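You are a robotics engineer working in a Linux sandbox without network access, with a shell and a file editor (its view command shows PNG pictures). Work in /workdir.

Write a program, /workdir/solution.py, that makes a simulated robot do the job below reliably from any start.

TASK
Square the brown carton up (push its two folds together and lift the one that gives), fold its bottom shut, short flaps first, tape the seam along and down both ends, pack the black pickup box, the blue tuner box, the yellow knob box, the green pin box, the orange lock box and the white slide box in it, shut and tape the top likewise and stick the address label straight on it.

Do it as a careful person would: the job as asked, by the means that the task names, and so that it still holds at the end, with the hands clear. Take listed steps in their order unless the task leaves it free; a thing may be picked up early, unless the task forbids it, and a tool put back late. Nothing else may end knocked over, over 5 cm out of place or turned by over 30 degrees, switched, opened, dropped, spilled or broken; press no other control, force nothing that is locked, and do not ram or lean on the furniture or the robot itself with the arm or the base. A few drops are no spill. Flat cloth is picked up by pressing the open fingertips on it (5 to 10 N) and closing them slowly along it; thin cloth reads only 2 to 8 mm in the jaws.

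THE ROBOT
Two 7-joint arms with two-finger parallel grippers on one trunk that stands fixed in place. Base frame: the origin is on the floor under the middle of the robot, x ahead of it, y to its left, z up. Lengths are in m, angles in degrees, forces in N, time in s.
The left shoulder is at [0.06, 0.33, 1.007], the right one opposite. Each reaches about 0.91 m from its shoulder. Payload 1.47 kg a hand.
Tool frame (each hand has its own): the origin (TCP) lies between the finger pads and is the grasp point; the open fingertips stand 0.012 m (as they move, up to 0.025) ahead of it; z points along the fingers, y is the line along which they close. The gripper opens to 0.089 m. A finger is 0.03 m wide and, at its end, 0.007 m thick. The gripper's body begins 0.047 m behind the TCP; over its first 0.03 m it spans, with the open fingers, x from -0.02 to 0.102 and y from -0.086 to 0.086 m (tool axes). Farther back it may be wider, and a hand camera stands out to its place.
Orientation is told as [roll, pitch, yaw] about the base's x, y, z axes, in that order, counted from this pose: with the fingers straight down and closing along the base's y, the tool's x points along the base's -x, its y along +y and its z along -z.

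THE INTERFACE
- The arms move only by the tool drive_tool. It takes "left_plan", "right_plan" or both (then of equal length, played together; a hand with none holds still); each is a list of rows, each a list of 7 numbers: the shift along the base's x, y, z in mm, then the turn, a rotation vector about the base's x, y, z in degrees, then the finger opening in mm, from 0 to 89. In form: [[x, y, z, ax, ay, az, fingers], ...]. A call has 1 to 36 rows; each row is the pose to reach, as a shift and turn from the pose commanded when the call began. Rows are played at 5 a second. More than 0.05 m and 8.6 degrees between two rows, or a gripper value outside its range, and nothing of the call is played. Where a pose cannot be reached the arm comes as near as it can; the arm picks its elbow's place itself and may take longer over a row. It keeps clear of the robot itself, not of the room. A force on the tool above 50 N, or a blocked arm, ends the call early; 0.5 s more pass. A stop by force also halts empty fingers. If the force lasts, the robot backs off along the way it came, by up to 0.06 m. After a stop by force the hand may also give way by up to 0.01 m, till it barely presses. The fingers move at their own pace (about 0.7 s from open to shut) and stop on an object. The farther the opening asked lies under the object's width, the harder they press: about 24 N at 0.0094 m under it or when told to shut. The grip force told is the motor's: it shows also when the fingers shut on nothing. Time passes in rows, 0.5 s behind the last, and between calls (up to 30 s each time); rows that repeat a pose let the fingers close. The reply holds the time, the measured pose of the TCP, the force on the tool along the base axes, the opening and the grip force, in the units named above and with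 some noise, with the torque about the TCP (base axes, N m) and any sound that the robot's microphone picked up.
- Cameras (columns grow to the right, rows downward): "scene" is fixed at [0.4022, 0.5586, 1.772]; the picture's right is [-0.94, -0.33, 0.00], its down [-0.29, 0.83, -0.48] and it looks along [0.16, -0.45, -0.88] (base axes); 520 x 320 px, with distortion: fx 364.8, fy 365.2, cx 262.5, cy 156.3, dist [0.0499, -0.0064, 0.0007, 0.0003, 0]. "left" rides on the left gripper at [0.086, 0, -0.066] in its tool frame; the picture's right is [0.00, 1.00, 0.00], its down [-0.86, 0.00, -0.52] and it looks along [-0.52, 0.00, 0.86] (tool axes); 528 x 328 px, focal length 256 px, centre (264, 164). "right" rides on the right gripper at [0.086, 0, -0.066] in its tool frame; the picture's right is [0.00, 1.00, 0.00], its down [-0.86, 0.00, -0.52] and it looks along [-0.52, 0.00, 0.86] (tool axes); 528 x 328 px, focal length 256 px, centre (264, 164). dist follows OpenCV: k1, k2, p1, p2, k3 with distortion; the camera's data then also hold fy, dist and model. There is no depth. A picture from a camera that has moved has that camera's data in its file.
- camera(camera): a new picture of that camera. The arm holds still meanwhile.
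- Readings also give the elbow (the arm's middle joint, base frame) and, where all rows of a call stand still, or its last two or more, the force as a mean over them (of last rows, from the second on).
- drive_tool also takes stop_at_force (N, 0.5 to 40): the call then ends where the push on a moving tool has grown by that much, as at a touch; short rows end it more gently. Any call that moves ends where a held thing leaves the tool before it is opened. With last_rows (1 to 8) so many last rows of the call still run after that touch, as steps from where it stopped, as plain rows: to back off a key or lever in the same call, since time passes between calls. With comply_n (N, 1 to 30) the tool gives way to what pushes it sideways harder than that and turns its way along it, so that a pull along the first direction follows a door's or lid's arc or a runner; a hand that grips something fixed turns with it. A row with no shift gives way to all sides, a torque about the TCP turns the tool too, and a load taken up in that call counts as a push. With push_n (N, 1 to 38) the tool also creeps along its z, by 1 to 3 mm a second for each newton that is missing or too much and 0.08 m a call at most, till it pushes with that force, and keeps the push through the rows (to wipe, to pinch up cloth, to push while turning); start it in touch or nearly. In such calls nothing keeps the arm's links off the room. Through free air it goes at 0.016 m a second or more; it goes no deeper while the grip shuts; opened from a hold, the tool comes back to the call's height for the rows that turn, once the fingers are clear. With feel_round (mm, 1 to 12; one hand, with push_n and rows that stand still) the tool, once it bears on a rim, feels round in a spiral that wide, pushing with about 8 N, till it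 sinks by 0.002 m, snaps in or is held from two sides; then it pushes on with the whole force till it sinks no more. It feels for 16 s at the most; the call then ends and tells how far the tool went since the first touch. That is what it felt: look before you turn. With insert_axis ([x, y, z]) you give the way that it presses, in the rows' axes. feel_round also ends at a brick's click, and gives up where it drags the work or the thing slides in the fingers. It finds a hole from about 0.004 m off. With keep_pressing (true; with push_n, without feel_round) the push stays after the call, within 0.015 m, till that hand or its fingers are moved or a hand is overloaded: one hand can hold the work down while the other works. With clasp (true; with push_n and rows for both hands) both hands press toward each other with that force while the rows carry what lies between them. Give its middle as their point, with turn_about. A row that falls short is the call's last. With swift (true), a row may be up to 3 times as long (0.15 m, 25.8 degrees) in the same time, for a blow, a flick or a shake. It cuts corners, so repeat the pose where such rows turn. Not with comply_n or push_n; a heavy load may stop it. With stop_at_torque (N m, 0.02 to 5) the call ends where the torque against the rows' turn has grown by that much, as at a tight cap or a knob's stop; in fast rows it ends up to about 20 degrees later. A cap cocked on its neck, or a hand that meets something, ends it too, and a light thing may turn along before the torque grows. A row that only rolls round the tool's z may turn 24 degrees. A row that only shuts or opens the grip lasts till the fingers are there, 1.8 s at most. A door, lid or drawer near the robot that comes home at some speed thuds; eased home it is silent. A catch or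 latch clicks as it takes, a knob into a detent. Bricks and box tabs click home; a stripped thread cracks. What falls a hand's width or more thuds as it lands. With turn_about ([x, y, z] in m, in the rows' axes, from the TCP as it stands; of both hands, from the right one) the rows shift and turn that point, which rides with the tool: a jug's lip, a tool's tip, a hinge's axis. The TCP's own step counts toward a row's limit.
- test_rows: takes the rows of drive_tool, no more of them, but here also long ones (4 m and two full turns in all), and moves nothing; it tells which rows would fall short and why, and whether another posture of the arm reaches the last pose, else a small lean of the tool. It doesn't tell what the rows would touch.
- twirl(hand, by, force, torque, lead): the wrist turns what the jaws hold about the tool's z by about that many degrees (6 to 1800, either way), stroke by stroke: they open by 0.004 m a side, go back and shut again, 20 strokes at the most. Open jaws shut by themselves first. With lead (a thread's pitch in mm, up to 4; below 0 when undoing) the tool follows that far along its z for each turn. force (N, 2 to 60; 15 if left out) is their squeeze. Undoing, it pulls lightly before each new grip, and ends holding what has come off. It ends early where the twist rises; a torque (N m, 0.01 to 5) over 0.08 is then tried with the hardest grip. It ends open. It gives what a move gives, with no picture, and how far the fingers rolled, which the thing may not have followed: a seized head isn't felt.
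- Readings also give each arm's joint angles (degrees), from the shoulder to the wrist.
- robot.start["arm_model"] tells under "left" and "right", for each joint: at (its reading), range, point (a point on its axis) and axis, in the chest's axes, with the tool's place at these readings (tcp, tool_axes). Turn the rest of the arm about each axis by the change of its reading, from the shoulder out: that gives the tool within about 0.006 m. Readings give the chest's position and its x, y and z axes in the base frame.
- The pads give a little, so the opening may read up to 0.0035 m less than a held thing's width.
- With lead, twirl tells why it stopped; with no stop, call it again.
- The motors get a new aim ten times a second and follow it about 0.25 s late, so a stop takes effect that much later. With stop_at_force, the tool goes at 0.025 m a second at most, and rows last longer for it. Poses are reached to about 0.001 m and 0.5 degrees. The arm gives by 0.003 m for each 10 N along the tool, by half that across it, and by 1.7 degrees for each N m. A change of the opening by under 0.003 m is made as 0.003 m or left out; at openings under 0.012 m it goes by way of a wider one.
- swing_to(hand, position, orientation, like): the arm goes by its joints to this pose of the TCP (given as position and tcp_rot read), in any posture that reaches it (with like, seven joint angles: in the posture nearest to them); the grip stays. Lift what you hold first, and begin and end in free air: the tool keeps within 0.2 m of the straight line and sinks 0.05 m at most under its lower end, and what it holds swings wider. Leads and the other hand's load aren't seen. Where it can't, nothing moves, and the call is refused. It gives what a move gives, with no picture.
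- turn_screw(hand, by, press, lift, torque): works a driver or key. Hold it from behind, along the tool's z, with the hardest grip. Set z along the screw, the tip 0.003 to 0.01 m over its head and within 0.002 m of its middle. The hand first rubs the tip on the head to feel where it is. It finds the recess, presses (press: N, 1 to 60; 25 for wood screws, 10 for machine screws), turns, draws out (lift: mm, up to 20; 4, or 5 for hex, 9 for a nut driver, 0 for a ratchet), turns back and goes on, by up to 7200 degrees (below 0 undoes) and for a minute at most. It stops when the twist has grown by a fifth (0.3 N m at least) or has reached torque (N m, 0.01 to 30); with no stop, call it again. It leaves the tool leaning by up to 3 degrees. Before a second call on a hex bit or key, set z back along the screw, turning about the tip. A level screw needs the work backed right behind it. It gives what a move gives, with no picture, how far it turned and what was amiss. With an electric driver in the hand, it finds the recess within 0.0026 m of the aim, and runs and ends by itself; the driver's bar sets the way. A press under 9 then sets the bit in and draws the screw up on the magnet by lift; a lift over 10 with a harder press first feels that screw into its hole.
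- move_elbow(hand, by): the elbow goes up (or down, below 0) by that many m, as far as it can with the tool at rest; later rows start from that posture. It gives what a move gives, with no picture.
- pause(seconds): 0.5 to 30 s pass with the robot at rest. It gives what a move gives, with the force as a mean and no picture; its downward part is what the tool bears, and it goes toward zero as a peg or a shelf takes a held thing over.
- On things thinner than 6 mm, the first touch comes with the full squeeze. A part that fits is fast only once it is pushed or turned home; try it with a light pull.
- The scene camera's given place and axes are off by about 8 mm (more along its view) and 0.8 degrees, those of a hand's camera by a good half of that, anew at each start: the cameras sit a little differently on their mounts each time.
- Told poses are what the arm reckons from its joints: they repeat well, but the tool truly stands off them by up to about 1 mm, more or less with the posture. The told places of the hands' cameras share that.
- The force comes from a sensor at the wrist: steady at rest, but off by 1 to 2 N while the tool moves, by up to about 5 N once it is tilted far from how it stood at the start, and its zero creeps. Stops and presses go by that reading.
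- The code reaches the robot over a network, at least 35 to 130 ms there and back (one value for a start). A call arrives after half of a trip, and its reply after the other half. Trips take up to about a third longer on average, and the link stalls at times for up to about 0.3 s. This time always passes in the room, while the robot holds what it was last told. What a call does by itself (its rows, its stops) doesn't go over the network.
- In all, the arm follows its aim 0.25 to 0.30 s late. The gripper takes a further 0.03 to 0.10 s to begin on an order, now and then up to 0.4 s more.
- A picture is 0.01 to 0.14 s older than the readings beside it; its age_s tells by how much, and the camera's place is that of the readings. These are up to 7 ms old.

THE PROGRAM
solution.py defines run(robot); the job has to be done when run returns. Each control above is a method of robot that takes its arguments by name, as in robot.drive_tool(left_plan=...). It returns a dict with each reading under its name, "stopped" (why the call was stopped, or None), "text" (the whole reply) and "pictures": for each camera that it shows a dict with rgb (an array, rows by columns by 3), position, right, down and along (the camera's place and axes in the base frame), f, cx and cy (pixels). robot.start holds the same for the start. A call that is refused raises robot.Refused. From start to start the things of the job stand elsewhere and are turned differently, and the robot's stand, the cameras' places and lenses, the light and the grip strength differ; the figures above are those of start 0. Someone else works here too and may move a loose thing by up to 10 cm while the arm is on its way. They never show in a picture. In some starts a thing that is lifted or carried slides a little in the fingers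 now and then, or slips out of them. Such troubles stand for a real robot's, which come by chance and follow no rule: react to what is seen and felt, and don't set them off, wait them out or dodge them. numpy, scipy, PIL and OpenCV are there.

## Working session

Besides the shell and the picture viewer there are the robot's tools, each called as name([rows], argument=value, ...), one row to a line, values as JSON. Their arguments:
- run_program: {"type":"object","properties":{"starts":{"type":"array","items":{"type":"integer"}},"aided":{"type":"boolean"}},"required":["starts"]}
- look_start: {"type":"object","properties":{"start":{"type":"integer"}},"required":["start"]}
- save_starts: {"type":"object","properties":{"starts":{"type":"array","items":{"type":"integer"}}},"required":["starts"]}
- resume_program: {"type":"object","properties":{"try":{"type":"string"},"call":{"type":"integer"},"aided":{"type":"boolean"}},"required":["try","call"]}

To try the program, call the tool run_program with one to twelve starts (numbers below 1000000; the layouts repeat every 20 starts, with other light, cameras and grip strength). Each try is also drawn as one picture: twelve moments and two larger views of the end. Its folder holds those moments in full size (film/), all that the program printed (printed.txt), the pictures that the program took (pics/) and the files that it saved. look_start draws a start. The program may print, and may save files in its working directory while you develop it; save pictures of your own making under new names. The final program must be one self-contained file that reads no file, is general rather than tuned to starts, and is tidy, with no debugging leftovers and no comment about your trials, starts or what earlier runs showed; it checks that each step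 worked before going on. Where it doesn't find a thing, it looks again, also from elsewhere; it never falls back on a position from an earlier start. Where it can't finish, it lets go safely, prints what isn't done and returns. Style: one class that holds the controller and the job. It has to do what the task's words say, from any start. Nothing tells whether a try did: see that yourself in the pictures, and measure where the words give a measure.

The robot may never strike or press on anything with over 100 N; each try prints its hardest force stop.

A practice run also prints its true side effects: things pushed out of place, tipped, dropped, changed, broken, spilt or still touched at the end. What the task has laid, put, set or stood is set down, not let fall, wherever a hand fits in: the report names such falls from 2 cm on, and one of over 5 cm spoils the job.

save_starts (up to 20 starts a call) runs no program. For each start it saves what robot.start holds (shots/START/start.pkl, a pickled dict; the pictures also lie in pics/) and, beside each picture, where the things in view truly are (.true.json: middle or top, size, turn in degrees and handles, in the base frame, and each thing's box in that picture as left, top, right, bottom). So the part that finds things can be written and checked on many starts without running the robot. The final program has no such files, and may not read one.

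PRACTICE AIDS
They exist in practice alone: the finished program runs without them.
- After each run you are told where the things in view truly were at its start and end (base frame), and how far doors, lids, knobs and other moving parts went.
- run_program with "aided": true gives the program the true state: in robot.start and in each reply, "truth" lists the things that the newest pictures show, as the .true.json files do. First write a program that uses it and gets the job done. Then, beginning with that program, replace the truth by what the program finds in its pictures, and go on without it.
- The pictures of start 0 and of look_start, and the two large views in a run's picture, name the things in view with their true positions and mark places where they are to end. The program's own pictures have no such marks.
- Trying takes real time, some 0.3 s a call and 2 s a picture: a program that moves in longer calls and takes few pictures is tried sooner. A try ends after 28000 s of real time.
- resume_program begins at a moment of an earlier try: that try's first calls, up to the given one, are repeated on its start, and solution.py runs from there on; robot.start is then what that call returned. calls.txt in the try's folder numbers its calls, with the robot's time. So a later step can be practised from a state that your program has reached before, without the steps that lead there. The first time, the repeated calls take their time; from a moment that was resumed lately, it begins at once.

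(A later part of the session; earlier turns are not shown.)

```bash
cd /workdir && sed -n 1,400p job.py
```

```text
from eyes import *

FOLD = HALF_LENGTH + HALF_WIDTH - CARD
# How the hands stand at the folds (offset along the fold, lean), and how high and slanted the right one holds its fold.
STANCES = {'left': [(-0.01, lean) for lean in (0, 12, 24)], 'right': [(-0.01, 0)]}
HOLDS = [(0.0065, 8), (0.002, 1), (0.008, 8), (0.003, -6)]
STRIP, LABEL_SPOT = 0.02, vec(0, -0.03, SHUT)

ROLLER, ROLLER_RADIUS = vec(0.140, -0.049, 0), 0.012
# Where the roller's axle passes the carton: beyond its ends, over its top, and at the tape's tails.
END, TOP, TAIL = OUTER[0] + ROLLER_RADIUS + 0.002, SHUT + ROLLER_RADIUS + 0.005, SHUT - 0.054
GUN_BALLS = [(-.13, -.019, 0, .018), (-.09, -.019, 0, .018), (.014, -.017, 0, .026), (.014, .031, 0, .026),
             (.062, -.017, 0, .026), (.062, .031, 0, .026), (.115, -.03, 0, .026)]
GUN_BLOCKS = {'handle': ((-0.08, -0.019, 0), 0, (0.068, 0.011, 0.017)), 'roll': ((0.038, 0.007, 0), None, (0.053, 0, 0.029)),
              'nose': ((0.09, -0.035, 0), 0, (0.063, 0.027, 0.029))}
GUN_LOAD = [(*(GUN_HELD_AXES.T @ (ball[:3] - GUN_HELD_AT)), ball[3]) for ball in np.array(GUN_BALLS)]


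class Job(Eyes):

    # ------------------------------------------------------------ the carton

    def __init__(self, robot):
        super().__init__(robot)
        self.cameras = self.gun_place = self.seat = None
        self.doubted = np.zeros(3)

    def steps(self):
        def shut(end):
            return [(f'fold the short {end} flaps', self.fold_short_flaps), (f'fold the long {end} flaps', self.fold_long_flaps),
                    (f'tape the {end} from one end', self.tape_right_end), (f'tape the {end} to the other end', self.tape_left_end),
                    ('put the tape gun back', self.put_gun_back)]

        return [('find the things', self.survey), ('square the carton up', self.square_up), ('stand it up', self.stand_up),
                *shut('bottom'), ('lay it on its side', self.lay_on_side), ('set it upright', self.set_upright),
                ('spread its flaps', self.spread_flaps), *[(f'pack the {name} box', functools.partial(self.pack, name)) for name in BOXES],
                *shut('top'), ('stick the label on', self.stick_label), ('smooth the label', self.smooth_label)]

    def run(self, first=0):
        steps = self.steps()
        for k, (what, step) in list(enumerate(steps))[first:]:
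            if not self.insist(what, step):
                print('Not done:', ', '.join(what for what, _ in steps[k:]))
                break
        self.insist('clear the hands', self.finish)

    def insist(self, what, step):
        """Does the step, and after a mishap begins it again with a new look. Tells whether it got done."""
        for attempt in range(4):
            try:
                if attempt:
                    self.recover()
                step()
                return True
            except (RuntimeError, self.robot.Refused) as mishap:
                print(f'Could not {what}: {mishap}')
        return False

    def confirm(self, name, place, seen):
        """Stops the step if a thing isn't seen at its place, unless a new look has just found it there again."""
        if not seen and np.linalg.norm(place - self.doubted) > 0.005:
            self.doubted = place
            raise RuntimeError(f'{name} is not where it was')

    def recover(self):
        self.free_hands()
        if 'carton' in self.blocks:
            self.see_carton()

    def free_hands(self):
        """Sets down what the hands carry, except a tool or label, and takes them off the work."""
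        for hand in HANDS:
            self.resync(hand)
        if self.load['right'] and self.width('right') < 15:
            self.load['right'], self.seat = (), None
            self.busy.discard('right')
        carrying = [hand for hand in self.busy if not self.load[hand]]
        if carrying:
            self.play({hand: [shifted(self.aim[hand], -0.2 * Z)] for hand in carrying}, step=0.006, stop_at_force=4, loose=True)
            self.let_go(*carrying)
        for hand in HANDS:
            if self.aim[hand][0][2] < TABLE + 0.3:
                self.go(hand, backed(self.aim[hand], 0.03), shifted(backed(self.aim[hand], 0.03), 0.07 * Z), step=0.015, loose=True)

    def finish(self):
        self.free_hands()
        self.put_gun_back()
        self.park(*HANDS)

    def survey(self):
        """Finds the things of the job, and chooses the place to work on the carton."""
        def found(name, find, target, reach):
            first = find(pictures, target, reach)
            return self.search(name, lambda others, _: find(others, target, reach), target) if first is None else first

        self.blocks = {'bench': (vec(0.9, 0, TABLE), 0, vec(0.65, 1.0, 0.25))}
        self.lying, self.taped = True, False
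        pictures = self.calibrate(self.survey_pictures())
        del self.blocks['bench']
        self.set_label(found('the label', self.find_label, vec(0.7, -0.05, TABLE), (0.22, 0.3)))
        label = self.label
        self.blocks['leaflet'] = at_height(label + vec(0.16, 0.24, 0), TABLE + 0.1), 0, vec(0.06, 0.13, 0.125)
        self.blocks['clutter'] = at_height(label + 0.35 * X, TABLE + 0.05), 0, vec(0.3, 0.7, 0.05)
        self.set_gun(found('the tape gun', self.find_gun, at_height(label + vec(-0.13, -0.4, 0), TABLE), (0.3, 0.35)))
        self.set_carton(found('the carton', lambda others, target, reach: self.find_carton(others, vec(*target[:2], -72, 2, 0, 0, 0, 0), reach),
                              at_height(label + vec(-0.18, -0.17, 0), TABLE), 0.12))
        for name in BOXES:
            self.blocks[name] = found(f'the {name} box', functools.partial(self.find_box, name), at_height(label + vec(-0.17, 0.17, 0), TABLE), (0.19, 0.33))
        footprints = [corners(centre[None], turn(Z, heading)[None], half[None])
                      for centre, heading, half in (self.blocks[name] for name in (*BOXES, 'carton'))]
        self.bare_table = cv2.convexHull(np.float32(footprints).reshape(-1, 3)[:, :2].copy())
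        spot = at_height(label + vec(np.interp(label[0], [0.62, 0.82], [-0.17, -0.225]), -0.135, 0), 0)
        self.work_place = spot, np.interp(label[0], [0.62, 0.8], [-72, -57])

    def set_label(self, label):
        self.label, self.label_axes = label[0], turn(Z, label[1])
        self.blocks['feeder'] = at_height(self.label + 0.053 * self.label_axes[:, 0], TABLE + 0.041), label[1], vec(0.06, 0.06, 0.041)

    def set_carton(self, state):
        """Notes how the carton stands, and the room that it takes."""
        self.state, self.heading = vec(*state), state[2]
        self.along, self.across = level(self.heading), level(self.heading + 90)
        centres, axes, halves = carton_slabs(self.lying, self.taped, self.state[None])
        self.panels = centres[0], axes[0], halves
        self.middle, points = centres[0, :4].mean(0), corners(*self.panels)
        self.blocks['carton'] = bounding_block(points[[0, 1, 2, 3, 8, 9, 10, 11]], self.heading)
        self.blocks['flaps'] = bounding_block(points[4:8], self.heading)

    def see_carton(self, place=None, heading=None, shear=None, short=None, long=None):
        """Looks for the carton, expecting it as last seen but for what is given."""
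        state = self.state.copy()
        for index, value in ((slice(0, 2), None if place is None else place[:2]), (2, heading), (3, shear),
                             (slice(4, 6), short), (slice(6, 8), long)):
            if value is not None:
                state[index] = value
        self.set_carton(state)
        self.set_carton(self.search('the carton', lambda pictures, reach: self.find_carton(pictures, state, reach), self.middle + 0.03 * Z * (not self.lying)))

    def see_box(self, name):
        place = self.blocks[name][0]
        self.blocks[name] = self.search(f'the {name} box', lambda pictures, reach: self.find_box(name, pictures, place, (reach, reach)), place)

    def approach(self, path, options):
        """Brings the hands to the first poses of their paths at the carton, and makes sure that it is still there."""
        chosen = self.enter(path, options, carton=0, flaps=0)
        self.confirm('the carton', self.middle, self.carton_is_there())
        return chosen

    def on_carton(self, along, across, up):
        return self.middle + along * self.along + across * self.across + up * Z

    def both(self, pose, values, **options):
        """Plays pose(hand, value) for the values with both hands."""
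        return self.play({hand: [pose(hand, value) for value in values] for hand in HANDS}, **options)

    def fold_pose(self, hand, stance, hold, angle=2, squeeze=0.0, up=0.0):
        """Shut fingers against a fold of the lying carton while its walls stand at that angle."""
        (offset, lean), (height, slant) = stance, hold
        height, slant = np.interp(angle, [16, 45], [height, 0]), np.interp(angle, [16, 45], [slant, 0])
        u, a, low = self.along, self.across, TABLE - self.middle[2]
        tilt, lift = np.interp(angle, [35, 85], [2, 52]), np.interp(angle, [45, 85], [0, 0.012])
        if hand == 'left':
            axes = frame(sind(tilt) * u + cosd(tilt) * (sind(lean) * a - cosd(lean) * Z), u)
            corner = self.on_carton(squeeze - FOLD - 0.03 * cosd(tilt), offset, low + 0.0015 + lift + 0.007 * sind(lean))
        else:
            axes = frame(-sind(slant) * u - cosd(slant) * Z, -u)
            rise = angle - math.degrees(math.asin((0.03 * (sind(tilt) - sind(2)) + lift) / 0.21))
            corner = self.on_carton(FOLD - 0.14 * (1 - cosd(rise)) - squeeze, offset,
                                    low + height - 0.08 * max(squeeze, 0) + 0.14 * (sind(rise) - sind(2)))
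        tip = corner - SIDE[hand] * 0.015 * axes[:, 0]
        return tip + up * Z - axes[:, 2] * tip_lead(0), axes, 0

    def squaring_path(self, hand, stance):
        return ([self.fold_pose(hand, stance, HOLDS[0], 2, squeeze, up) for squeeze, up in ((-0.008, 0.06), (-0.008, 0))]
                + [self.fold_pose(hand, stance, HOLDS[0], angle) for angle in (35, 60, 85, 105, 70, 40)])

    def make_room(self):
        """Slides the flat carton, if need be, to where the fingers fit in beside both of its folds."""
        start = self.state
        others = [block for name, block in self.blocks.items() if name not in ('carton', 'flaps')]
        outline = np.array([(x, y, 0, 0) for x in np.linspace(-FOLD, FOLD, 24) for y in np.linspace(-OPEN, OPEN, 16)])
        fingers = np.array([(side * (FOLD + out), -0.01, 0.015, 0.02) for side in (1, -1) for out in (0.01, 0.025)])

        def room(shape, state):
            placed = np.column_stack([at_height(state, TABLE + 0.01) + shape[:, :3] @ turn(Z, state[2]).T, shape[:, 3]])
            return min(block_gap(placed, block) for block in others)

        def cost(move):
            state = start + move
            return (shortfall(room(fingers, state), 0.02) + shortfall(room(outline, state), 0.012)
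                    + np.hypot(*move[:2]) / 0.08 + abs(move[2]) / 40 + 0.8 * move.any())

        moves = [vec(x / 100, y / 100, angle, 0, 0, 0, 0, 0) for x in range(-4, 5) for y in range(-4, 7) for angle in range(-20, 21, 5)]
        ways = []
        for move in sorted(moves, key=cost)[:8]:
            self.set_carton(start + move)
            ways.append((cost(move) + self.choose(self.squaring_path, STANCES, carton=0, flaps=0)[0] / 3, move))
        self.set_carton(start)
        move = min(ways, key=lambda way: way[0])[1]
        print('   room', round(min(c for c, _ in ways), 1), (move[:3] * [1000, 1000, 1]).round(), room(fingers, start).round(3))
        if move.any():
            self.slide(at_height(start + move, self.middle[2]), move[2])

    def slide(self, to, angle):
        """Draws the flat carton over the table under the open fingertips."""
        def path(hand, option):
            press = touching(frame(-Z, option * self.across), self.on_carton(0.02, 0, 0.006), Z, 70)
            end = carried(press, self.middle, turn(Z, angle), to)
            return [shifted(press, 0.05 * Z), press, end, shifted(end, 0.05 * Z)]

        hand = min(HANDS, key=lambda hand: self.choose(path, {hand: [1, -1]}, carton=0, flaps=0)[0])
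        _, press, end, clear = path(hand, self.approach(path, {hand: [1, -1]})[hand])
        unloaded = self.force(hand)
        self.go(hand, shifted(press, 0.002 * Z), step=0.01)
        depth = self.press(hand, -Z, 9, unloaded, 0.0004)
        self.go(hand, shifted(end, (0.002 - depth) * Z), step=0.004, angle=1.5, rest=2)
        self.go(hand, clear, step=0.015)
        self.see_carton(to, self.heading + angle)

    def square_up(self):
        """Pushes the folds together, lifts the right one and bends the creases past square."""
        def move(stops, **options):
            self.both(lambda hand, stop: self.fold_pose(hand, stance, hold, *stop), stops, **options)

        self.see_carton()
        if self.state[3] > 22:
            return
        self.make_room()
        stance = self.approach(self.squaring_path, STANCES)['left']
        for hold in HOLDS:
            squeeze = self.prise(move)
            if squeeze:
                break
        else:
            raise RuntimeError('the carton does not open')
        move([(angle, np.interp(angle, [16, 40, 85], [squeeze, 0.007, 0])) for angle in (18, 21, *range(25, 106, 5))])
        self.wait(6)
        move([(angle,) for angle in range(100, 34, -5)] + [(35, -0.01), (35, -0.01, 0.1)])
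        self.see_carton(self.on_carton(-HALF_WIDTH * (1 - cosd(40)), 0, 0), shear=36)
        if self.state[3] < 22:
            raise RuntimeError('the carton has fallen flat again')

    def prise(self, move):
        """Squeezes the flat carton and lifts one fold a little. Tells the squeeze if that has opened it, else lets go."""
        def span():
            tips = [self.measured(hand)[0] + tip_lead(0) * self.measured(hand)[1][:, 2] for hand in HANDS]
            return np.linalg.norm(tips[1] - tips[0])

        move([(2, -0.008, 0.012), (2, -0.008, 0.002)], step=0.02, rest=1)
        unloaded, squeeze = self.force('right'), 0
        move([(2, 0)], step=0.003)
        while (push := (self.force('right') - unloaded) @ self.along) < 30 and squeeze < 0.04:
            squeeze += (34 - push) * 0.00055
            move([(2, squeeze)], step=0.004, rest=1)
        flat = span()
        move([(angle, squeeze) for angle in (4, 6, 8, 10, 12, 14, 16)], rest=1)
        print(f'   square squeeze {1000*squeeze:.0f} push {push:.0f} -> {(self.force("right") - unloaded) @ self.along:.0f} shrink {1000*(flat-span()):.1f}')
        if flat - span() > 0.0016 and (self.force('right') - unloaded) @ self.along > 12:
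            return squeeze
        move([(angle, squeeze) for angle in (12, 8, 4, 2)] + [(2, -0.008, 0.002)], step=0.008)
        return None

    def pinch_upright(self, hand, option, shear, to, heading):
        """Poses that pinch the upper long flap of the lying carton and hold it upright with its middle at to."""
        offset, slant, camera = option
        axes = frame(cosd(slant) * self.across + sind(slant) * self.along, camera * self.along)
        pinch = self.on_carton(offset + HALF_WIDTH * cosd(shear), 0.015 - OPEN, HALF_WIDTH * sind(shear)), axes, 0
        poses = [shifted(backed(opened(pinch, 50), 0.07), 0.02 * Z), opened(pinch, 50), pinch]
        high = at_height(self.middle, TABLE + 0.135)
        for share in np.linspace(0, 1, 5):
            rotation = turn(Z, share * (heading - self.heading)) @ turn(self.along, -90 * share)
            poses.append(carried(pinch, self.middle, rotation, high + share * (to - high)))
        return poses

    def stand_up(self):
        """Stands the half-open carton on its top flaps, and bends its creases past square so that it stays square."""
        (spot, heading), shear = self.work_place, self.state[3]
        to, u, a = at_height(spot, TABLE + OPEN + 0.02), level(heading), level(heading + 90)
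        # Once it no longer bears its own weight, the carton springs open a little more.
        sprung = min(shear + 14, 90)

        def side(angle):
            return HALF_WIDTH * (cosd(angle) * u + sind(angle) * a)

        def left_path(hand, option):
            poses = self.pinch_upright(hand, option, shear, to + side(sprung) - side(shear), heading)
            return poses + [shifted(poses[-1], side(135) - side(sprung))]

        def right_path(hand, option):
            offset, tilt, camera = option
            axes = frame(-cosd(tilt) * Z - sind(tilt) * u, camera * u)
            pinch = to + offset * u + (OPEN - 0.015) * Z, axes, 0
            return [backed(opened(shifted(pinch, -side(sprung)), 54), 0.07)] + [shifted(pinch, -side(angle)) for angle in (sprung, 135)]

        option = self.approach(left_path, {'left': [(-0.045, slant, 1) for slant in (30, 40, 20, 50)] + [(-0.03, 60, 1)]})['left']
        poses = left_path('left', option)
        self.go('left', poses[1], step=0.02)
        self.pinch('left')
        self.go('left', *poses[3:-1], step=0.025, angle=6)
        self.lying = False
        self.set_carton([*to[:2], heading, sprung, 0, 0, 0, 0])
        option = self.enter(right_path, {'right': [(offset, tilt, camera) for offset in (0.05, 0.06) for camera in (1, -1) for tilt in (20, 30, 10, 0)]}, carton=0, flaps=0)
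        self.go('right', opened(right_path('right', option['right'])[1], 54), step=0.02)
        self.pinch('right')
        held = dict(self.aim)

        def pose(hand, angle):
            return shifted(held[hand], -SIDE[hand] * (side(angle) - side(sprung)))

        self.both(pose, np.linspace(sprung, 135, 19)[1:])
        self.wait(6)
        self.both(pose, np.linspace(135, 90, 10)[1:])
        self.both(lambda hand, down: shifted(pose(hand, 90), -down * Z), [0.012, 0.028], step=0.006, stop_at_force=4)
        self.let_go(*HANDS)
        self.see_carton(shear=88)

    def pinch(self, hand):
        self.grip(hand, 0)
        if not 1.5 < self.width(hand) < 7:
            raise RuntimeError(f'the flap is not between the fingers {self.width(hand)}')
        self.busy.add(hand)

    def let_go(self, *hands):
        self.play({hand: [opened(self.aim[hand], 30)] for hand in hands}, rest=3)
        self.busy -= set(hands)
        self.play({hand: [backed(self.aim[hand], 0.07)] for hand in hands}, step=0.02)

    def fold_short_flaps(self):
        """Folds both short flaps in at once, and far past flat, since they spring back."""
        def pose(hand, option, angle, up=0.0):
            tilt, lean, camera = option
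            inward = -SIDE[hand] * self.along
            axes = frame(sind(tilt) * inward + sind(lean) * self.across - Z, camera * self.along)
            flap, normal = sind(angle) * inward + cosd(angle) * Z, sind(angle) * Z - cosd(angle) * inward
            point = self.on_carton(0, 0.001 * lean, SHORT_HINGE) - HALF_LENGTH * inward + np.interp(angle, [0, 90], [0.045, 0.036]) * flap
            return shifted(touching(axes, point + CARD / 2 * normal, normal), up * Z)

        def path(hand, option):
            return [pose(hand, option, -18, 0.06)] + [pose(hand, option, angle) for angle in (-15, 45, 100, 150)]

        chosen = self.approach(path, {'left': [(tilt, lean, camera) for tilt, lean in ((21, 0), (30, 0), (30, 12)) for camera in (1, -1)],
                                      'right': [(tilt, lean, 1) for tilt, lean in ((21, 0), (10, 0), (0, 0), (0, 12))]})
        self.both(lambda hand, angle: pose(hand, chosen[hand], angle), range(-15, 151, 5)[::3])
        self.wait(10)
        self.both(lambda hand, angle: pose(hand, chosen[hand], angle), range(140, 59, -10))
        self.both(lambda hand, up: pose(hand, chosen[hand], 60, up), [0.08])
        self.see_carton(short=85)
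        if min(self.state[4:6]) < 65:
            raise RuntimeError('a short flap has sprung back')

    def long_flap_pose(self, hand, option, angle, face, up=0.0):
        """Shut fingers against the outer (1) or inner (-1) face of a long flap; the left hand has the far one."""
        offset, tilt, camera = option
        inward = SIDE[hand] * self.across
        if hand == 'left':
            axes, lean, half = frame(sind(tilt) * self.along - cosd(tilt) * Z, camera * self.across), 0, 0.015
        else:
            axes, lean, half = frame(sind(tilt) * self.across - cosd(tilt) * Z, camera * self.along), -tilt, 0.007
        slope = angle if (angle - lean) * face > 0 else lean
        normal = face * (sind(slope) * Z - cosd(slope) * inward)
        edge = self.on_carton(offset, 0, LONG_HINGE) - HALF_WIDTH * inward + FLAP * (sind(angle) * inward + cosd(angle) * Z)
        depth = 0.02 + half * abs(sind(slope - lean))
        return shifted(touching(axes, edge - depth * (sind(slope) * inward + cosd(slope) * Z) + CARD / 2 * normal, normal), up * Z)

    def bend_long_flaps(self, first, last, rest, hold):
        """Pushes both long flaps from the first angle to the last at once, and lets them back to about rest."""
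        face = np.sign(last - first)

        def path(hand, option):
            return ([self.long_flap_pose(hand, option, first, face, 0.06)]
                    + [self.long_flap_pose(hand, option, angle, face) for angle in np.linspace(first, last, 4)])

        def pose(hand, angle, up=0.0):
            return self.long_flap_pose(hand, chosen[hand], angle, face, up)

        chosen = self.approach(path, {'left': [(-0.03, tilt, camera) for tilt in (30, 40, 20) for camera in (1, -1)],
                                      'right': [(-0.03, tilt, camera) for tilt in (35, 25) for camera in (1, -1)]})
        self.both(pose, np.linspace(first, last, 20), step=0.02)
        self.wait(hold)
        self.both(pose, np.linspace(last, rest, 8)[1:])
        self.both(lambda hand, up: pose(hand, rest, up), [0.07])
        self.see_carton(long=0.55 * last)

    def fold_long_flaps(self):
        self.bend_long_flaps(min(self.state[6:]) - 15, 96, 40, 3)
        if min(self.state[6:]) < 25:
            raise RuntimeError('a long flap still stands up')

    def spread_flaps(self):
        self.bend_long_flaps(max(*self.state[6:], 0) + 10, -85, -30, 8)
        if max(self.state[6:]) > -25:
            raise RuntimeError('a long flap is still in the way')

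    # ------------------------------------------------------------ the tape

    def press(self, hand, direction, force, unloaded, give):
        """Goes on along direction, by give per missing newton, until the hand pushes with that force. Tells how far."""
        gone = 0
        for _ in range(8):
            missing = force + (self.force(hand) - unloaded) @ direction
```

```bash
cd /workdir && sed -n 401,801p job.py
```

```text
            if abs(missing) < 0.17 * force:
                return gone
            by = np.clip(missing * give, -0.005, 0.005)
            self.shift(hand, by * direction, rest=1)
            gone += by
        raise RuntimeError('the hand finds nothing to press on')

    def gun_pose(self, roller, lean):
        """The right hand's pose with the roller there and the handle leaning toward the carton's left end."""
        nose, spindle = sind(lean) * self.along - cosd(lean) * Z, -self.across
        axes = np.column_stack([nose, np.cross(spindle, nose), spindle])
        return roller + axes @ (self.seat[0] - ROLLER), axes @ self.seat[1], 0

    def roller_poses(self, stops, lean):
        return [self.gun_pose(self.on_carton(along, 0, up), lean) for along, up in stops]

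    def tape_right_end(self):
        """Rolls tape up the right end and onto the seam, while the left hand holds the long flaps down."""
        u = self.along

        def hold(option, up, opening=40):
            tilt, camera = option
            return touching(frame(sind(tilt) * u - cosd(tilt) * Z, camera * u), self.on_carton(-0.065, 0, SHUT + up), Z, opening)

        def path(hand, option):
            if hand == 'left':
                return [hold(option, 0.08, 60), *[hold(option, 0)] * 3, hold(option, 0.06)]
            return self.roller_poses([(END + 0.04, TAIL + 0.06), (END, TAIL), (END, TOP), (0.03, TOP), (0.04, TOP + 0.05)], 0)

        self.take_gun()
        option = self.approach(path, {'left': [(tilt, camera) for camera in (1, -1) for tilt in (30, 40, 20)], 'right': [0]})['left']
        self.check_gun()
        self.go('left', hold(option, 0.05, 60), rest=2)
        bare = self.force('left')
        self.go('left', hold(option, -0.002), step=0.005)
        self.press('left', -Z, 11, bare, 0.0005)
        self.go('right', *self.roller_poses([(END + 0.02, TAIL)], 0), step=0.015, rest=2)
        unloaded = self.force('right')
        self.go('right', *self.roller_poses([(END, TAIL)], 0), step=0.006)
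        depth = self.roll((END, TAIL), (END, SHUT - 0.005), 0, -u, 5.5, unloaded, self.press('right', -u, 5.5, unloaded, 0.0015))
        corner = [(END - depth, SHUT + 0.004), (OUTER[0] - 0.002, SHUT + 0.013), (OUTER[0] - 0.005, TOP + 0.003), (OUTER[0] - 0.007, TOP)]
        self.go('right', *self.roller_poses(corner, 0), step=0.003)
        self.roll(corner[-1], (0.03, TOP), 0, -Z, 8, unloaded, self.press('right', -Z, 8, unloaded, 0.0005))
        self.play({'left': path('left', option)[-1:], 'right': path('right', 0)[-1:]}, step=0.015)
        self.set_carton([*self.state[:4], 90, 90, 90, 90])

    def tape_left_end(self):
        """Rolls tape on along the seam and down the left end, while the left hand pins the carton to the table."""
        u, a = self.along, self.across

        def pin(option, up):
            along, *slant = option
            return touching(frame(slant[0] * u - slant[1] * a - Z, a), self.on_carton(along, 0.06, SHUT + up), Z)

        def path(hand, option):
            if hand == 'left':
                return [pin(option, 0.05), *[pin(option, 0)] * 5]
            return self.roller_poses([(0.045, TOP + 0.04), (0.045, TOP), (-END, TOP), (-END, TAIL), (-END - 0.02, TAIL), (-END - 0.02, TOP + 0.04)], option)

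        pins = [(along, *slant) for along in (-0.06, -0.01) for slant in ((0.5, 0.7), (0.7, 0.5), (0.3, 0.7), (1, 0.3), (0.8, 0.9))]
        self.take_gun()
        chosen = self.approach(path, {'left': pins, 'right': [60, 55, 65]})
        lean = chosen['right']
        self.check_gun()
        self.play({'left': [pin(chosen['left'], 0.012)], 'right': self.roller_poses([(0.045, TOP + 0.012)], lean)}, step=0.015, rest=2)
        bare, unloaded = self.force('left'), self.force('right')
        self.play({'left': [pin(chosen['left'], -0.003)], 'right': self.roller_poses([(0.045, TOP - 0.005)], lean)}, step=0.004)
        self.press('left', -Z, 15, bare, 0.0005)
        depth = self.roll((0.045, TOP), (-OUTER[0], TOP), lean, -Z, 6, unloaded, 0.005 + self.press('right', -Z, 6, unloaded, 0.0012))
        corner = [(-OUTER[0] - (END - OUTER[0] - 0.005) * sind(angle), SHUT + (TOP - SHUT - depth) * cosd(angle)) for angle in (30, 60, 90)]
        self.go('right', *self.roller_poses(corner + [(0.005 - END, SHUT - 0.008)], lean), step=0.004)
        self.roll((-END, SHUT - 0.008), (-END, TAIL), lean, u, 6, unloaded, 0.005 + self.press('right', u, 6, unloaded, 0.0008))
        self.go('right', *path('right', lean)[-2:], step=0.012)
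        self.go('left', pin(chosen['left'], 0.05), step=0.015)

    def roll(self, first, last, lean, direction, force, unloaded, depth):
        """Rolls from first to last (along, up), pressed in by depth, which is kept such that it gives the force."""
        for along, up in np.linspace(first, last, math.ceil(math.dist(first, last) / 0.026) + 1)[1:]:
            self.go('right', self.gun_pose(self.on_carton(along, 0, up) + depth * direction, lean), step=0.006, rest=1)
            push = (unloaded - self.force('right')) @ direction
            print(f'[{1000*along:.0f},{1000*up:.0f} d{1000*depth:.0f} {push:.0f}N{"*" * ("heard: rip" in self.reply["text"])}]', end=' ')
            depth += self.press('right', direction, force, unloaded, 0.0007)
        return depth

    def set_gun(self, gun):
        """Notes where the tape gun lies, as centre and heading, and the room that it takes."""
        self.gun = gun
        for name, (centre, heading, half) in GUN_BLOCKS.items():
            self.blocks[name] = gun[0] + turn(Z, gun[1]) @ centre, heading if heading is None else gun[1], vec(*half)

    def gun_grasp(self, tilt):
        centre, heading = self.gun
        nose = level(heading)
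        return centre + turn(Z, heading) @ vec(-0.052, -0.019, 0.001), frame(sind(tilt) * nose - cosd(tilt) * Z, nose), 45

    def check_gun(self):
        """Notes how the tape gun sits in the hand, and puts it back if it has slid too far to work with."""
        slide = self.find_gun_seat()
        if slide is None:
            raise RuntimeError('the tape gun is not seen in the hand')
        self.seat = [part[0] for part in gun_seats(slide[None])]
        if abs(slide[0]) > 0.012 or abs(slide[3]) > 8:
            self.free_hands()
            self.put_gun_back()
            raise RuntimeError('the tape gun has slid in the fingers')

    def take_gun(self):
        if self.load['right']:
            return
        place = self.gun[0]
        self.set_gun(self.search('the tape gun', lambda pictures, reach: self.find_gun(pictures, place, (reach + 0.1,) * 2), place, ['right']))
        self.enter(lambda hand, _: [shifted(self.gun_grasp(42), 0.1 * Z), self.gun_grasp(42)], {'right': [0]}, **dict.fromkeys(GUN_BLOCKS, 0))
        gun = self.refind_gun()
        self.confirm('the tape gun', self.gun[0], gun)
        self.set_gun(gun or self.gun)
        self.go('right', self.gun_grasp(42), step=0.02)
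        self.grip('right', 0)
        if not 19 < self.width('right') < 25:
            self.grip('right', 45)
            raise RuntimeError('the handle is not between the fingers')
        self.busy.add('right')
        self.load['right'], self.seat, self.gun_place = GUN_LOAD, (GUN_HELD_AT, GUN_HELD_AXES), self.gun_place or self.gun
        self.shift('right', 0.15 * Z, step=0.015)
        for name in GUN_BLOCKS:
            del self.blocks[name]
        self.check_gun()

    def put_gun_back(self):
        if not self.load['right']:
            return
        centre, heading = self.gun_place
        down = centre + turn(Z, heading) @ self.seat[0], turn(Z, heading) @ self.seat[1], 0
        self.enter(lambda hand, _: [shifted(down, 0.12 * Z), shifted(down, 0.02 * Z)], {'right': [0]})
        self.go('right', shifted(down, 0.02 * Z), step=0.02)
        self.go('right', shifted(down, -0.01 * Z), step=0.004, stop_at_force=5)
        self.grip('right', 45)
        self.load['right'] = ()
        self.busy.discard('right')
        self.set_gun(self.gun_place)
        self.go('right', shifted(backed(self.aim['right'], 0.04), 0.08 * Z))
        self.see_carton()

    # ------------------------------------------------------------ turning the carton over

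    def lay_on_side(self):
        """Clasps the carton's ends and lays it down with its shut bottom away from the robot."""
        u, a, pivot, heading = self.along, self.across, self.on_carton(0, 0, 0.006), -90
        to = at_height(self.work_place[0] + 0.035 * level(heading + 90), TABLE + OUTER[1])

        def path(hand, option, gap=-0.006):
            swing, tilt = option
            inward = -SIDE[hand] * u
            axes = frame(cosd(tilt) * (sind(swing) * a - cosd(swing) * Z) + sind(tilt) * inward, -inward)
            clasp = touching(axes, pivot - (OUTER[0] + gap) * inward, -inward, 50)
            poses = [shifted(clasp, 0.03 * Z - 0.04 * inward), shifted(clasp, -0.012 * inward), clasp]
            for share in np.linspace(0, 1, 5):
                rotation = turn(Z, share * (heading - self.heading)) @ turn(u, -90 * share)
                poses.append(carried(clasp, pivot, rotation, at_height(pivot + share * (to - pivot), pivot[2] + 0.04)))
            down = carried(clasp, pivot, rotation, to)
            clear = shifted(down, 0.025 * SIDE[hand] * level(heading))
            return poses + [down, clear, shifted(clear, 0.1 * Z)]

        options = [(swing, tilt) for tilt in (30, 20) for swing in (55, 70, 40, 85, 100)]
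        chosen = self.approach(path, {'left': options, 'right': options})
        poses = {hand: path(hand, chosen[hand]) for hand in HANDS}
        for first, last, step in ((1, 2, 0.02), (2, 3, 0.003), (3, 8, 0.015), (8, 9, 0.008), (9, 11, 0.015)):
            self.play({hand: poses[hand][first:last] for hand in HANDS}, step=step, angle=6)
        self.lying = self.taped = True
        self.see_carton(to - 0.006 * level(heading + 90), heading, 90, 0, 0)

    def set_upright(self):
        """Takes the lying carton by its upper long flap and stands it on its bottom."""
        spot, heading = self.work_place
        for _ in range(11):
            if np.linalg.norm((spot - 0.005 * Y - SHOULDER['left'])[:2]) < 0.795:
                spot = spot - 0.005 * Y
        to = at_height(spot, TABLE + SHUT + 0.05)

        def path(hand, option):
            poses = self.pinch_upright(hand, option, 90, to, heading)
            return poses + [shifted(poses[-1], -0.035 * Z)]

        ways = {'right': [(0, slant, camera) for slant in (0, -20, 20, -40) for camera in (1, -1)],
                'left': [(-0.02, slant, camera) for slant in (30, 45, 15) for camera in (1, -1)]}
        hand = min(ways, key=lambda hand: self.choose(path, {hand: ways[hand]}, carton=0, flaps=0)[0])
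        poses = path(hand, self.approach(path, {hand: ways[hand]})[hand])
        self.go(hand, poses[1], step=0.02)
        self.pinch(hand)
        self.go(hand, *poses[3:], step=0.025, angle=6)
        self.shift(hand, -0.03 * Z, step=0.005, stop_at_force=4)
        self.let_go(hand)
        self.lying = False
        self.see_carton(spot, heading)

    # ------------------------------------------------------------ packing

    def box_grasp(self, block, span, side, tilt, offset=0.0):
        """The pose that holds a box across one of its two level axes, with the camera on either side."""
        centre, heading, half = block
        camera = side * level(heading + 90 * (1 - span))
        axes, width = frame(sind(tilt) * camera - cosd(tilt) * Z, camera), 2000 * half[span]
        return centre + offset * camera + (half[2] - 0.014) * Z - axes[:, 2] * tip_lead(width), axes, width

    def carrying_path(self, block, grasp, margin, to, rotation, height):
        """Poses that take up a box, carry it at that height and set it down, turned, with its centre at to."""
        place, wide = carried(grasp, block[0], turn(Z, rotation), to), min(89, grasp[2] + margin)
        start, end = shifted(grasp, height * Z), shifted(place, (height + block[0][2] - to[2]) * Z)
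        return [opened(backed(grasp, 0.07), wide), opened(grasp, wide),
                *[between(start, end, share) for share in np.linspace(0, 1, 5)], place]

    def packing_path(self, name, block, side, margin):
        _, span, slot, floor, offset, tilt = BOXES[name]
        grasp = self.box_grasp(block, span, side, tilt, offset)
        to = at_height(self.on_carton(*slot, 0), TABLE + floor + block[2][2])
        return self.carrying_path(block, grasp, margin, to, heading_of(self.across) - heading_of(grasp[1][:, 0]), 0.185)

    def best_hand(self, name, path, options, **touched):
        """The lowest cost at which a hand can take the box along the path, and that hand."""
        return min((self.choose(path, {hand: options}, **touched, **{name: 0})[0], hand) for hand in HANDS)

    def packing_way(self, name, block):
        def path(hand, option):
            return self.packing_path(name, block, *option)

        options = [(side, margin) for margin in (20, 11) for side in (1, -1)]
        return *self.best_hand(name, path, options, carton=2, flaps=2), path, options, dict(carton=2, flaps=2)

    def moving_way(self, name):
        """The way to move a box that no hand can pack from where it is to a free spot from which one can."""
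        block = self.blocks[name]
        others = [other for key, other in self.blocks.items() if key != name]
        footprint = np.array([(x, y, 0) for x in np.linspace(-1, 1, 5) for y in (-1, 0, 1)]) * block[2]
        low, high = self.bare_table[:, 0].min(0), self.bare_table[:, 0].max(0)
        places = [(vec(x, y, block[0][2]), block[1] + rotation, block[2])
                  for x in np.arange(low[0], high[0], 0.025) for y in np.arange(low[1], high[1], 0.025)
                  if cv2.pointPolygonTest(self.bare_table, (x, y), True) > 0.025 for rotation in (0, 45, -45, 90)]

        def merit(place):
            points = np.pad(place[0] + footprint @ turn(Z, place[1]).T, ((0, 0), (0, 1)))
            room = min(block_gap(points, other) for other in others)
            reach = max(np.linalg.norm((place[0] - SHOULDER[hand])[:2]) for hand in HANDS)
            return min(room, 0.04) + min(block_gap(points, self.blocks['carton']), 0.11) / 3 - max(reach, 0.62) / 5 - (room < 0.006)

        best = None
        for place in sorted(places, key=merit, reverse=True)[:90:3]:
            def path(hand, option, place=place):
                span, side, tilt, margin = option
                return self.carrying_path(block, self.box_grasp(block, span, side, tilt), margin, place[0], place[1] - block[1], 0.05)

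            options = [(span, side, tilt, margin) for tilt, margin in ((20, 18), (40, 18), (0, 12), (55, 12))
                       for span in (1, 0) for side in (1, -1) if block[2][span] < 0.039]
            cost = self.packing_way(name, place)[0] if merit(place) > -0.5 else 99
            if cost < 6:
                moving, hand = self.best_hand(name, path, options)
                if best is None or cost + moving < best[0]:
                    best = cost + moving, hand, path, options, {}
                if best[0] < 5:
                    break
        return best

    def pack(self, name):
        self.see_box(name)
        way = self.packing_way(name, self.blocks[name])
        if way[0] > 6:
            moving = self.moving_way(name)
            print(f'   {name}: direct {way[0]:.1f}, relay', moving and (round(moving[0], 1), moving[1]))
            if moving and moving[0] < way[0]:
                self.carry(name, *moving[1:])
                way = self.packing_way(name, self.blocks[name])
        self.carry(name, *way[1:])
        if not self.box_is_at(name, self.pictures(way[1]), self.blocks[name], 0.012):
            print('   NOT IN THE CARTON', name)
        del self.blocks[name]

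    def carry(self, name, hand, path, options, touched):
        poses = path(hand, self.enter(path, {hand: options}, **touched, **{name: 0})[hand])
        self.confirm(f'the {name} box', self.blocks[name][0], self.box_is_at(name, self.pictures(hand), self.blocks[name], 0.007))
        width = poses[-1][2]
        self.go(hand, poses[1], step=0.02)
        self.grip(hand, width - 10)
        self.busy.add(hand)
        poses = [opened(pose, width - 10) for pose in poses]
        self.go(hand, *poses[2:-1], step=0.025)
        self.go(hand, shifted(poses[-1], 0.012 * Z), step=0.02)
        self.go(hand, shifted(poses[-1], -0.008 * Z), step=0.003, stop_at_force=3)
        self.busy.discard(hand)
        self.grip(hand, width + 7)
        self.go(hand, opened(poses[-2], width + 7), step=0.02)
        centre, heading, half = self.blocks[name]
        rotation = poses[-1][1] @ poses[1][1].T
        self.blocks[name] = poses[-1][0] + rotation @ (centre - poses[1][0]), heading + heading_of(rotation[:, 0]), half

    # ------------------------------------------------------------ the label

    def label_pinch(self, hinge, option):
        """The pose that pinches the strip of the label that hangs over the feeder's lip, up to the hinge."""
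        swing, offset, camera = option
        strip = turn(Y, 15)
        axes = strip @ frame(level(swing), camera * level(swing + 90))
        tip = hinge + strip @ vec(-0.0015 - 0.015 * abs(sind(swing)), offset, 0)
        return tip - tip_lead(0) * axes[:, 2], axes, 0

    def laying_path(self, hand, pinch, hinge, spot):
        """Poses that set the far edge of the label on the carton and unroll the rest of it about that edge."""
        toward = -SIDE[hand] * self.along
        rotation = turn(Z, heading_of(toward)) @ turn(Y, 35)
        edge = spot + 1.5 * STRIP * toward
        arc = [edge + 1.97 * STRIP * (sind(angle) * Z - cosd(angle) * toward) for angle in (50, 40, 30, 20, 11)]
        return [carried(pinch, hinge, rotation, point) for point in [arc[0] + 0.05 * Z] + arc]

    def take_label(self, hand, pinch):
        """Pinches the label a little above its plane and tries it with a light pull, until it leaves its backing."""
        for _ in range(60):
            nudge = vec(self.random.uniform(-0.001, 0.001), 0, self.random.uniform(0.0025, 0.0048))
            grasp = shifted(pinch, nudge)
            for _ in range(2):
                self.resync(hand)
                self.go(hand, opened(grasp, 24), step=0.01, rest=2)
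            unloaded = self.force(hand)
            self.grip(hand, 0)
            free = abs(self.force(hand) - unloaded)[2] < 1.5
            for by in (0.0015, 0.0025):
                if free:
                    self.shift(hand, -by * X, rest=2)
                    free = abs(self.force(hand) - unloaded)[0] < 1
            print(f'{(1000 * nudge[::2]).round(1)} w{self.width(hand):.1f}', end=' ')
            if free:
                return nudge
            self.go(hand, grasp)
            self.grip(hand, 24)
        raise RuntimeError('the label does not come off its backing')

    def fetch_label(self):
        """Takes the label off the feeder. Tells the hand, and its pose when the hinge was on the feeder."""
        def path(hand, option):
            pinch = self.label_pinch(self.label - STRIP / 2 * X, option)
            return [opened(backed(pinch, 0.05), 24), opened(pinch, 24), shifted(pinch, vec(-0.03, 0, 0.08))]

        place = self.label
        self.set_label(self.search('the label', lambda pictures, reach: self.find_label(pictures, place, (reach, reach)), place))
        options = [(swing, offset, camera) for swing, offset in ((0, 0), (0, 0.015), (-15, 0.015), (-30, 0.02), (15, -0.015)) for camera in (1, -1)]
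        hand = min(HANDS, key=lambda hand: self.choose(path, {hand: options}, feeder=0)[0])
        pinch = self.label_pinch(self.label - STRIP / 2 * X, self.enter(path, {hand: options}, feeder=0)[hand])
        pinch = shifted(pinch, self.take_label(hand, pinch) * X)
        self.busy.add(hand)
        self.shift(hand, vec(-0.02, 0, 0.02), step=0.005)
        self.shift(hand, vec(-0.01, 0, 0.06), step=0.015)
        return hand, pinch

    def lay_label(self, hand, pinch):
        """Lays the label on the carton, and pins it there with the other hand while the fingers come off its glue."""
        other, toward, spot = HANDS[hand == 'left'], -SIDE[hand] * self.along, self.on_carton(*LABEL_SPOT)
        poses = self.laying_path(hand, pinch, self.label - STRIP / 2 * X, spot)

        def pin(option, up):
            tilt, camera = option
            axes = frame(-sind(tilt) * toward - cosd(tilt) * Z, camera * self.across)
            return touching(axes, spot + (0.018 - 0.007 * cosd(tilt) + 0.3 * up) * toward + up * Z, Z)

        def path(which, option):
            return poses if which == hand else [pin(option, 0.07)] * 5 + [pin(option, 0)]

        option = self.enter(path, {hand: [0], other: [(tilt, camera) for tilt in (40, 50) for camera in (1, -1)]}, carton=0, flaps=0)[other]
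        self.go(hand, poses[1], step=0.01)
        self.go(hand, *poses[2:], step=0.004, rest=1)
        self.go(other, pin(option, 0.012), step=0.015, rest=2)
        unloaded = self.force(other)
        self.go(other, pin(option, 0), step=0.003)
        self.press(other, -Z, 8, unloaded, 0.0005)
        self.wait(2)
        self.grip(hand, 8)
        self.busy.discard(hand)
        self.go(hand, backed(self.aim[hand], 0.028), step=0.003)
        self.go(hand, backed(self.aim[hand], 0.06))
        self.go(other, pin(option, 0.07), step=0.015)

    def stick_label(self):
        self.lay_label(*self.fetch_label())
        self.see_carton()

    def smooth_label(self):
        """Presses the label down all over with upright fingertips."""
        def dab(option, along, across, up):
            tilt, camera = option
            axes = frame(sind(tilt) * self.along - cosd(tilt) * Z, camera * self.across)
            return touching(axes, self.on_carton(*vec(along, across, up) + LABEL_SPOT), Z)

        def path(hand, option):
            return [dab(option, 0, 0, 0.05), dab(option, -0.022, 0.02, 0), dab(option, 0.022, -0.02, 0)]

        options = [(tilt, camera) for tilt in (0, 8, -8) for camera in (1, -1)]
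        hand = min(HANDS, key=lambda hand: self.choose(path, {hand: options}, carton=0, flaps=0)[0])
        option = self.enter(path, {hand: options}, carton=0, flaps=0)[hand]
        unloaded = self.force(hand)
        for along in (0, 0.011, -0.011, 0.022, -0.022):
            for across in (0.02, -0.02):
                self.go(hand, dab(option, along, across, 0.025), step=0.015)
                self.go(hand, dab(option, along, across, -0.002), step=0.005)
                self.press(hand, -Z, 8, unloaded, 0.0004)
                self.wait(1)
                self.shift(hand, 0.028 * Z, step=0.015)
```

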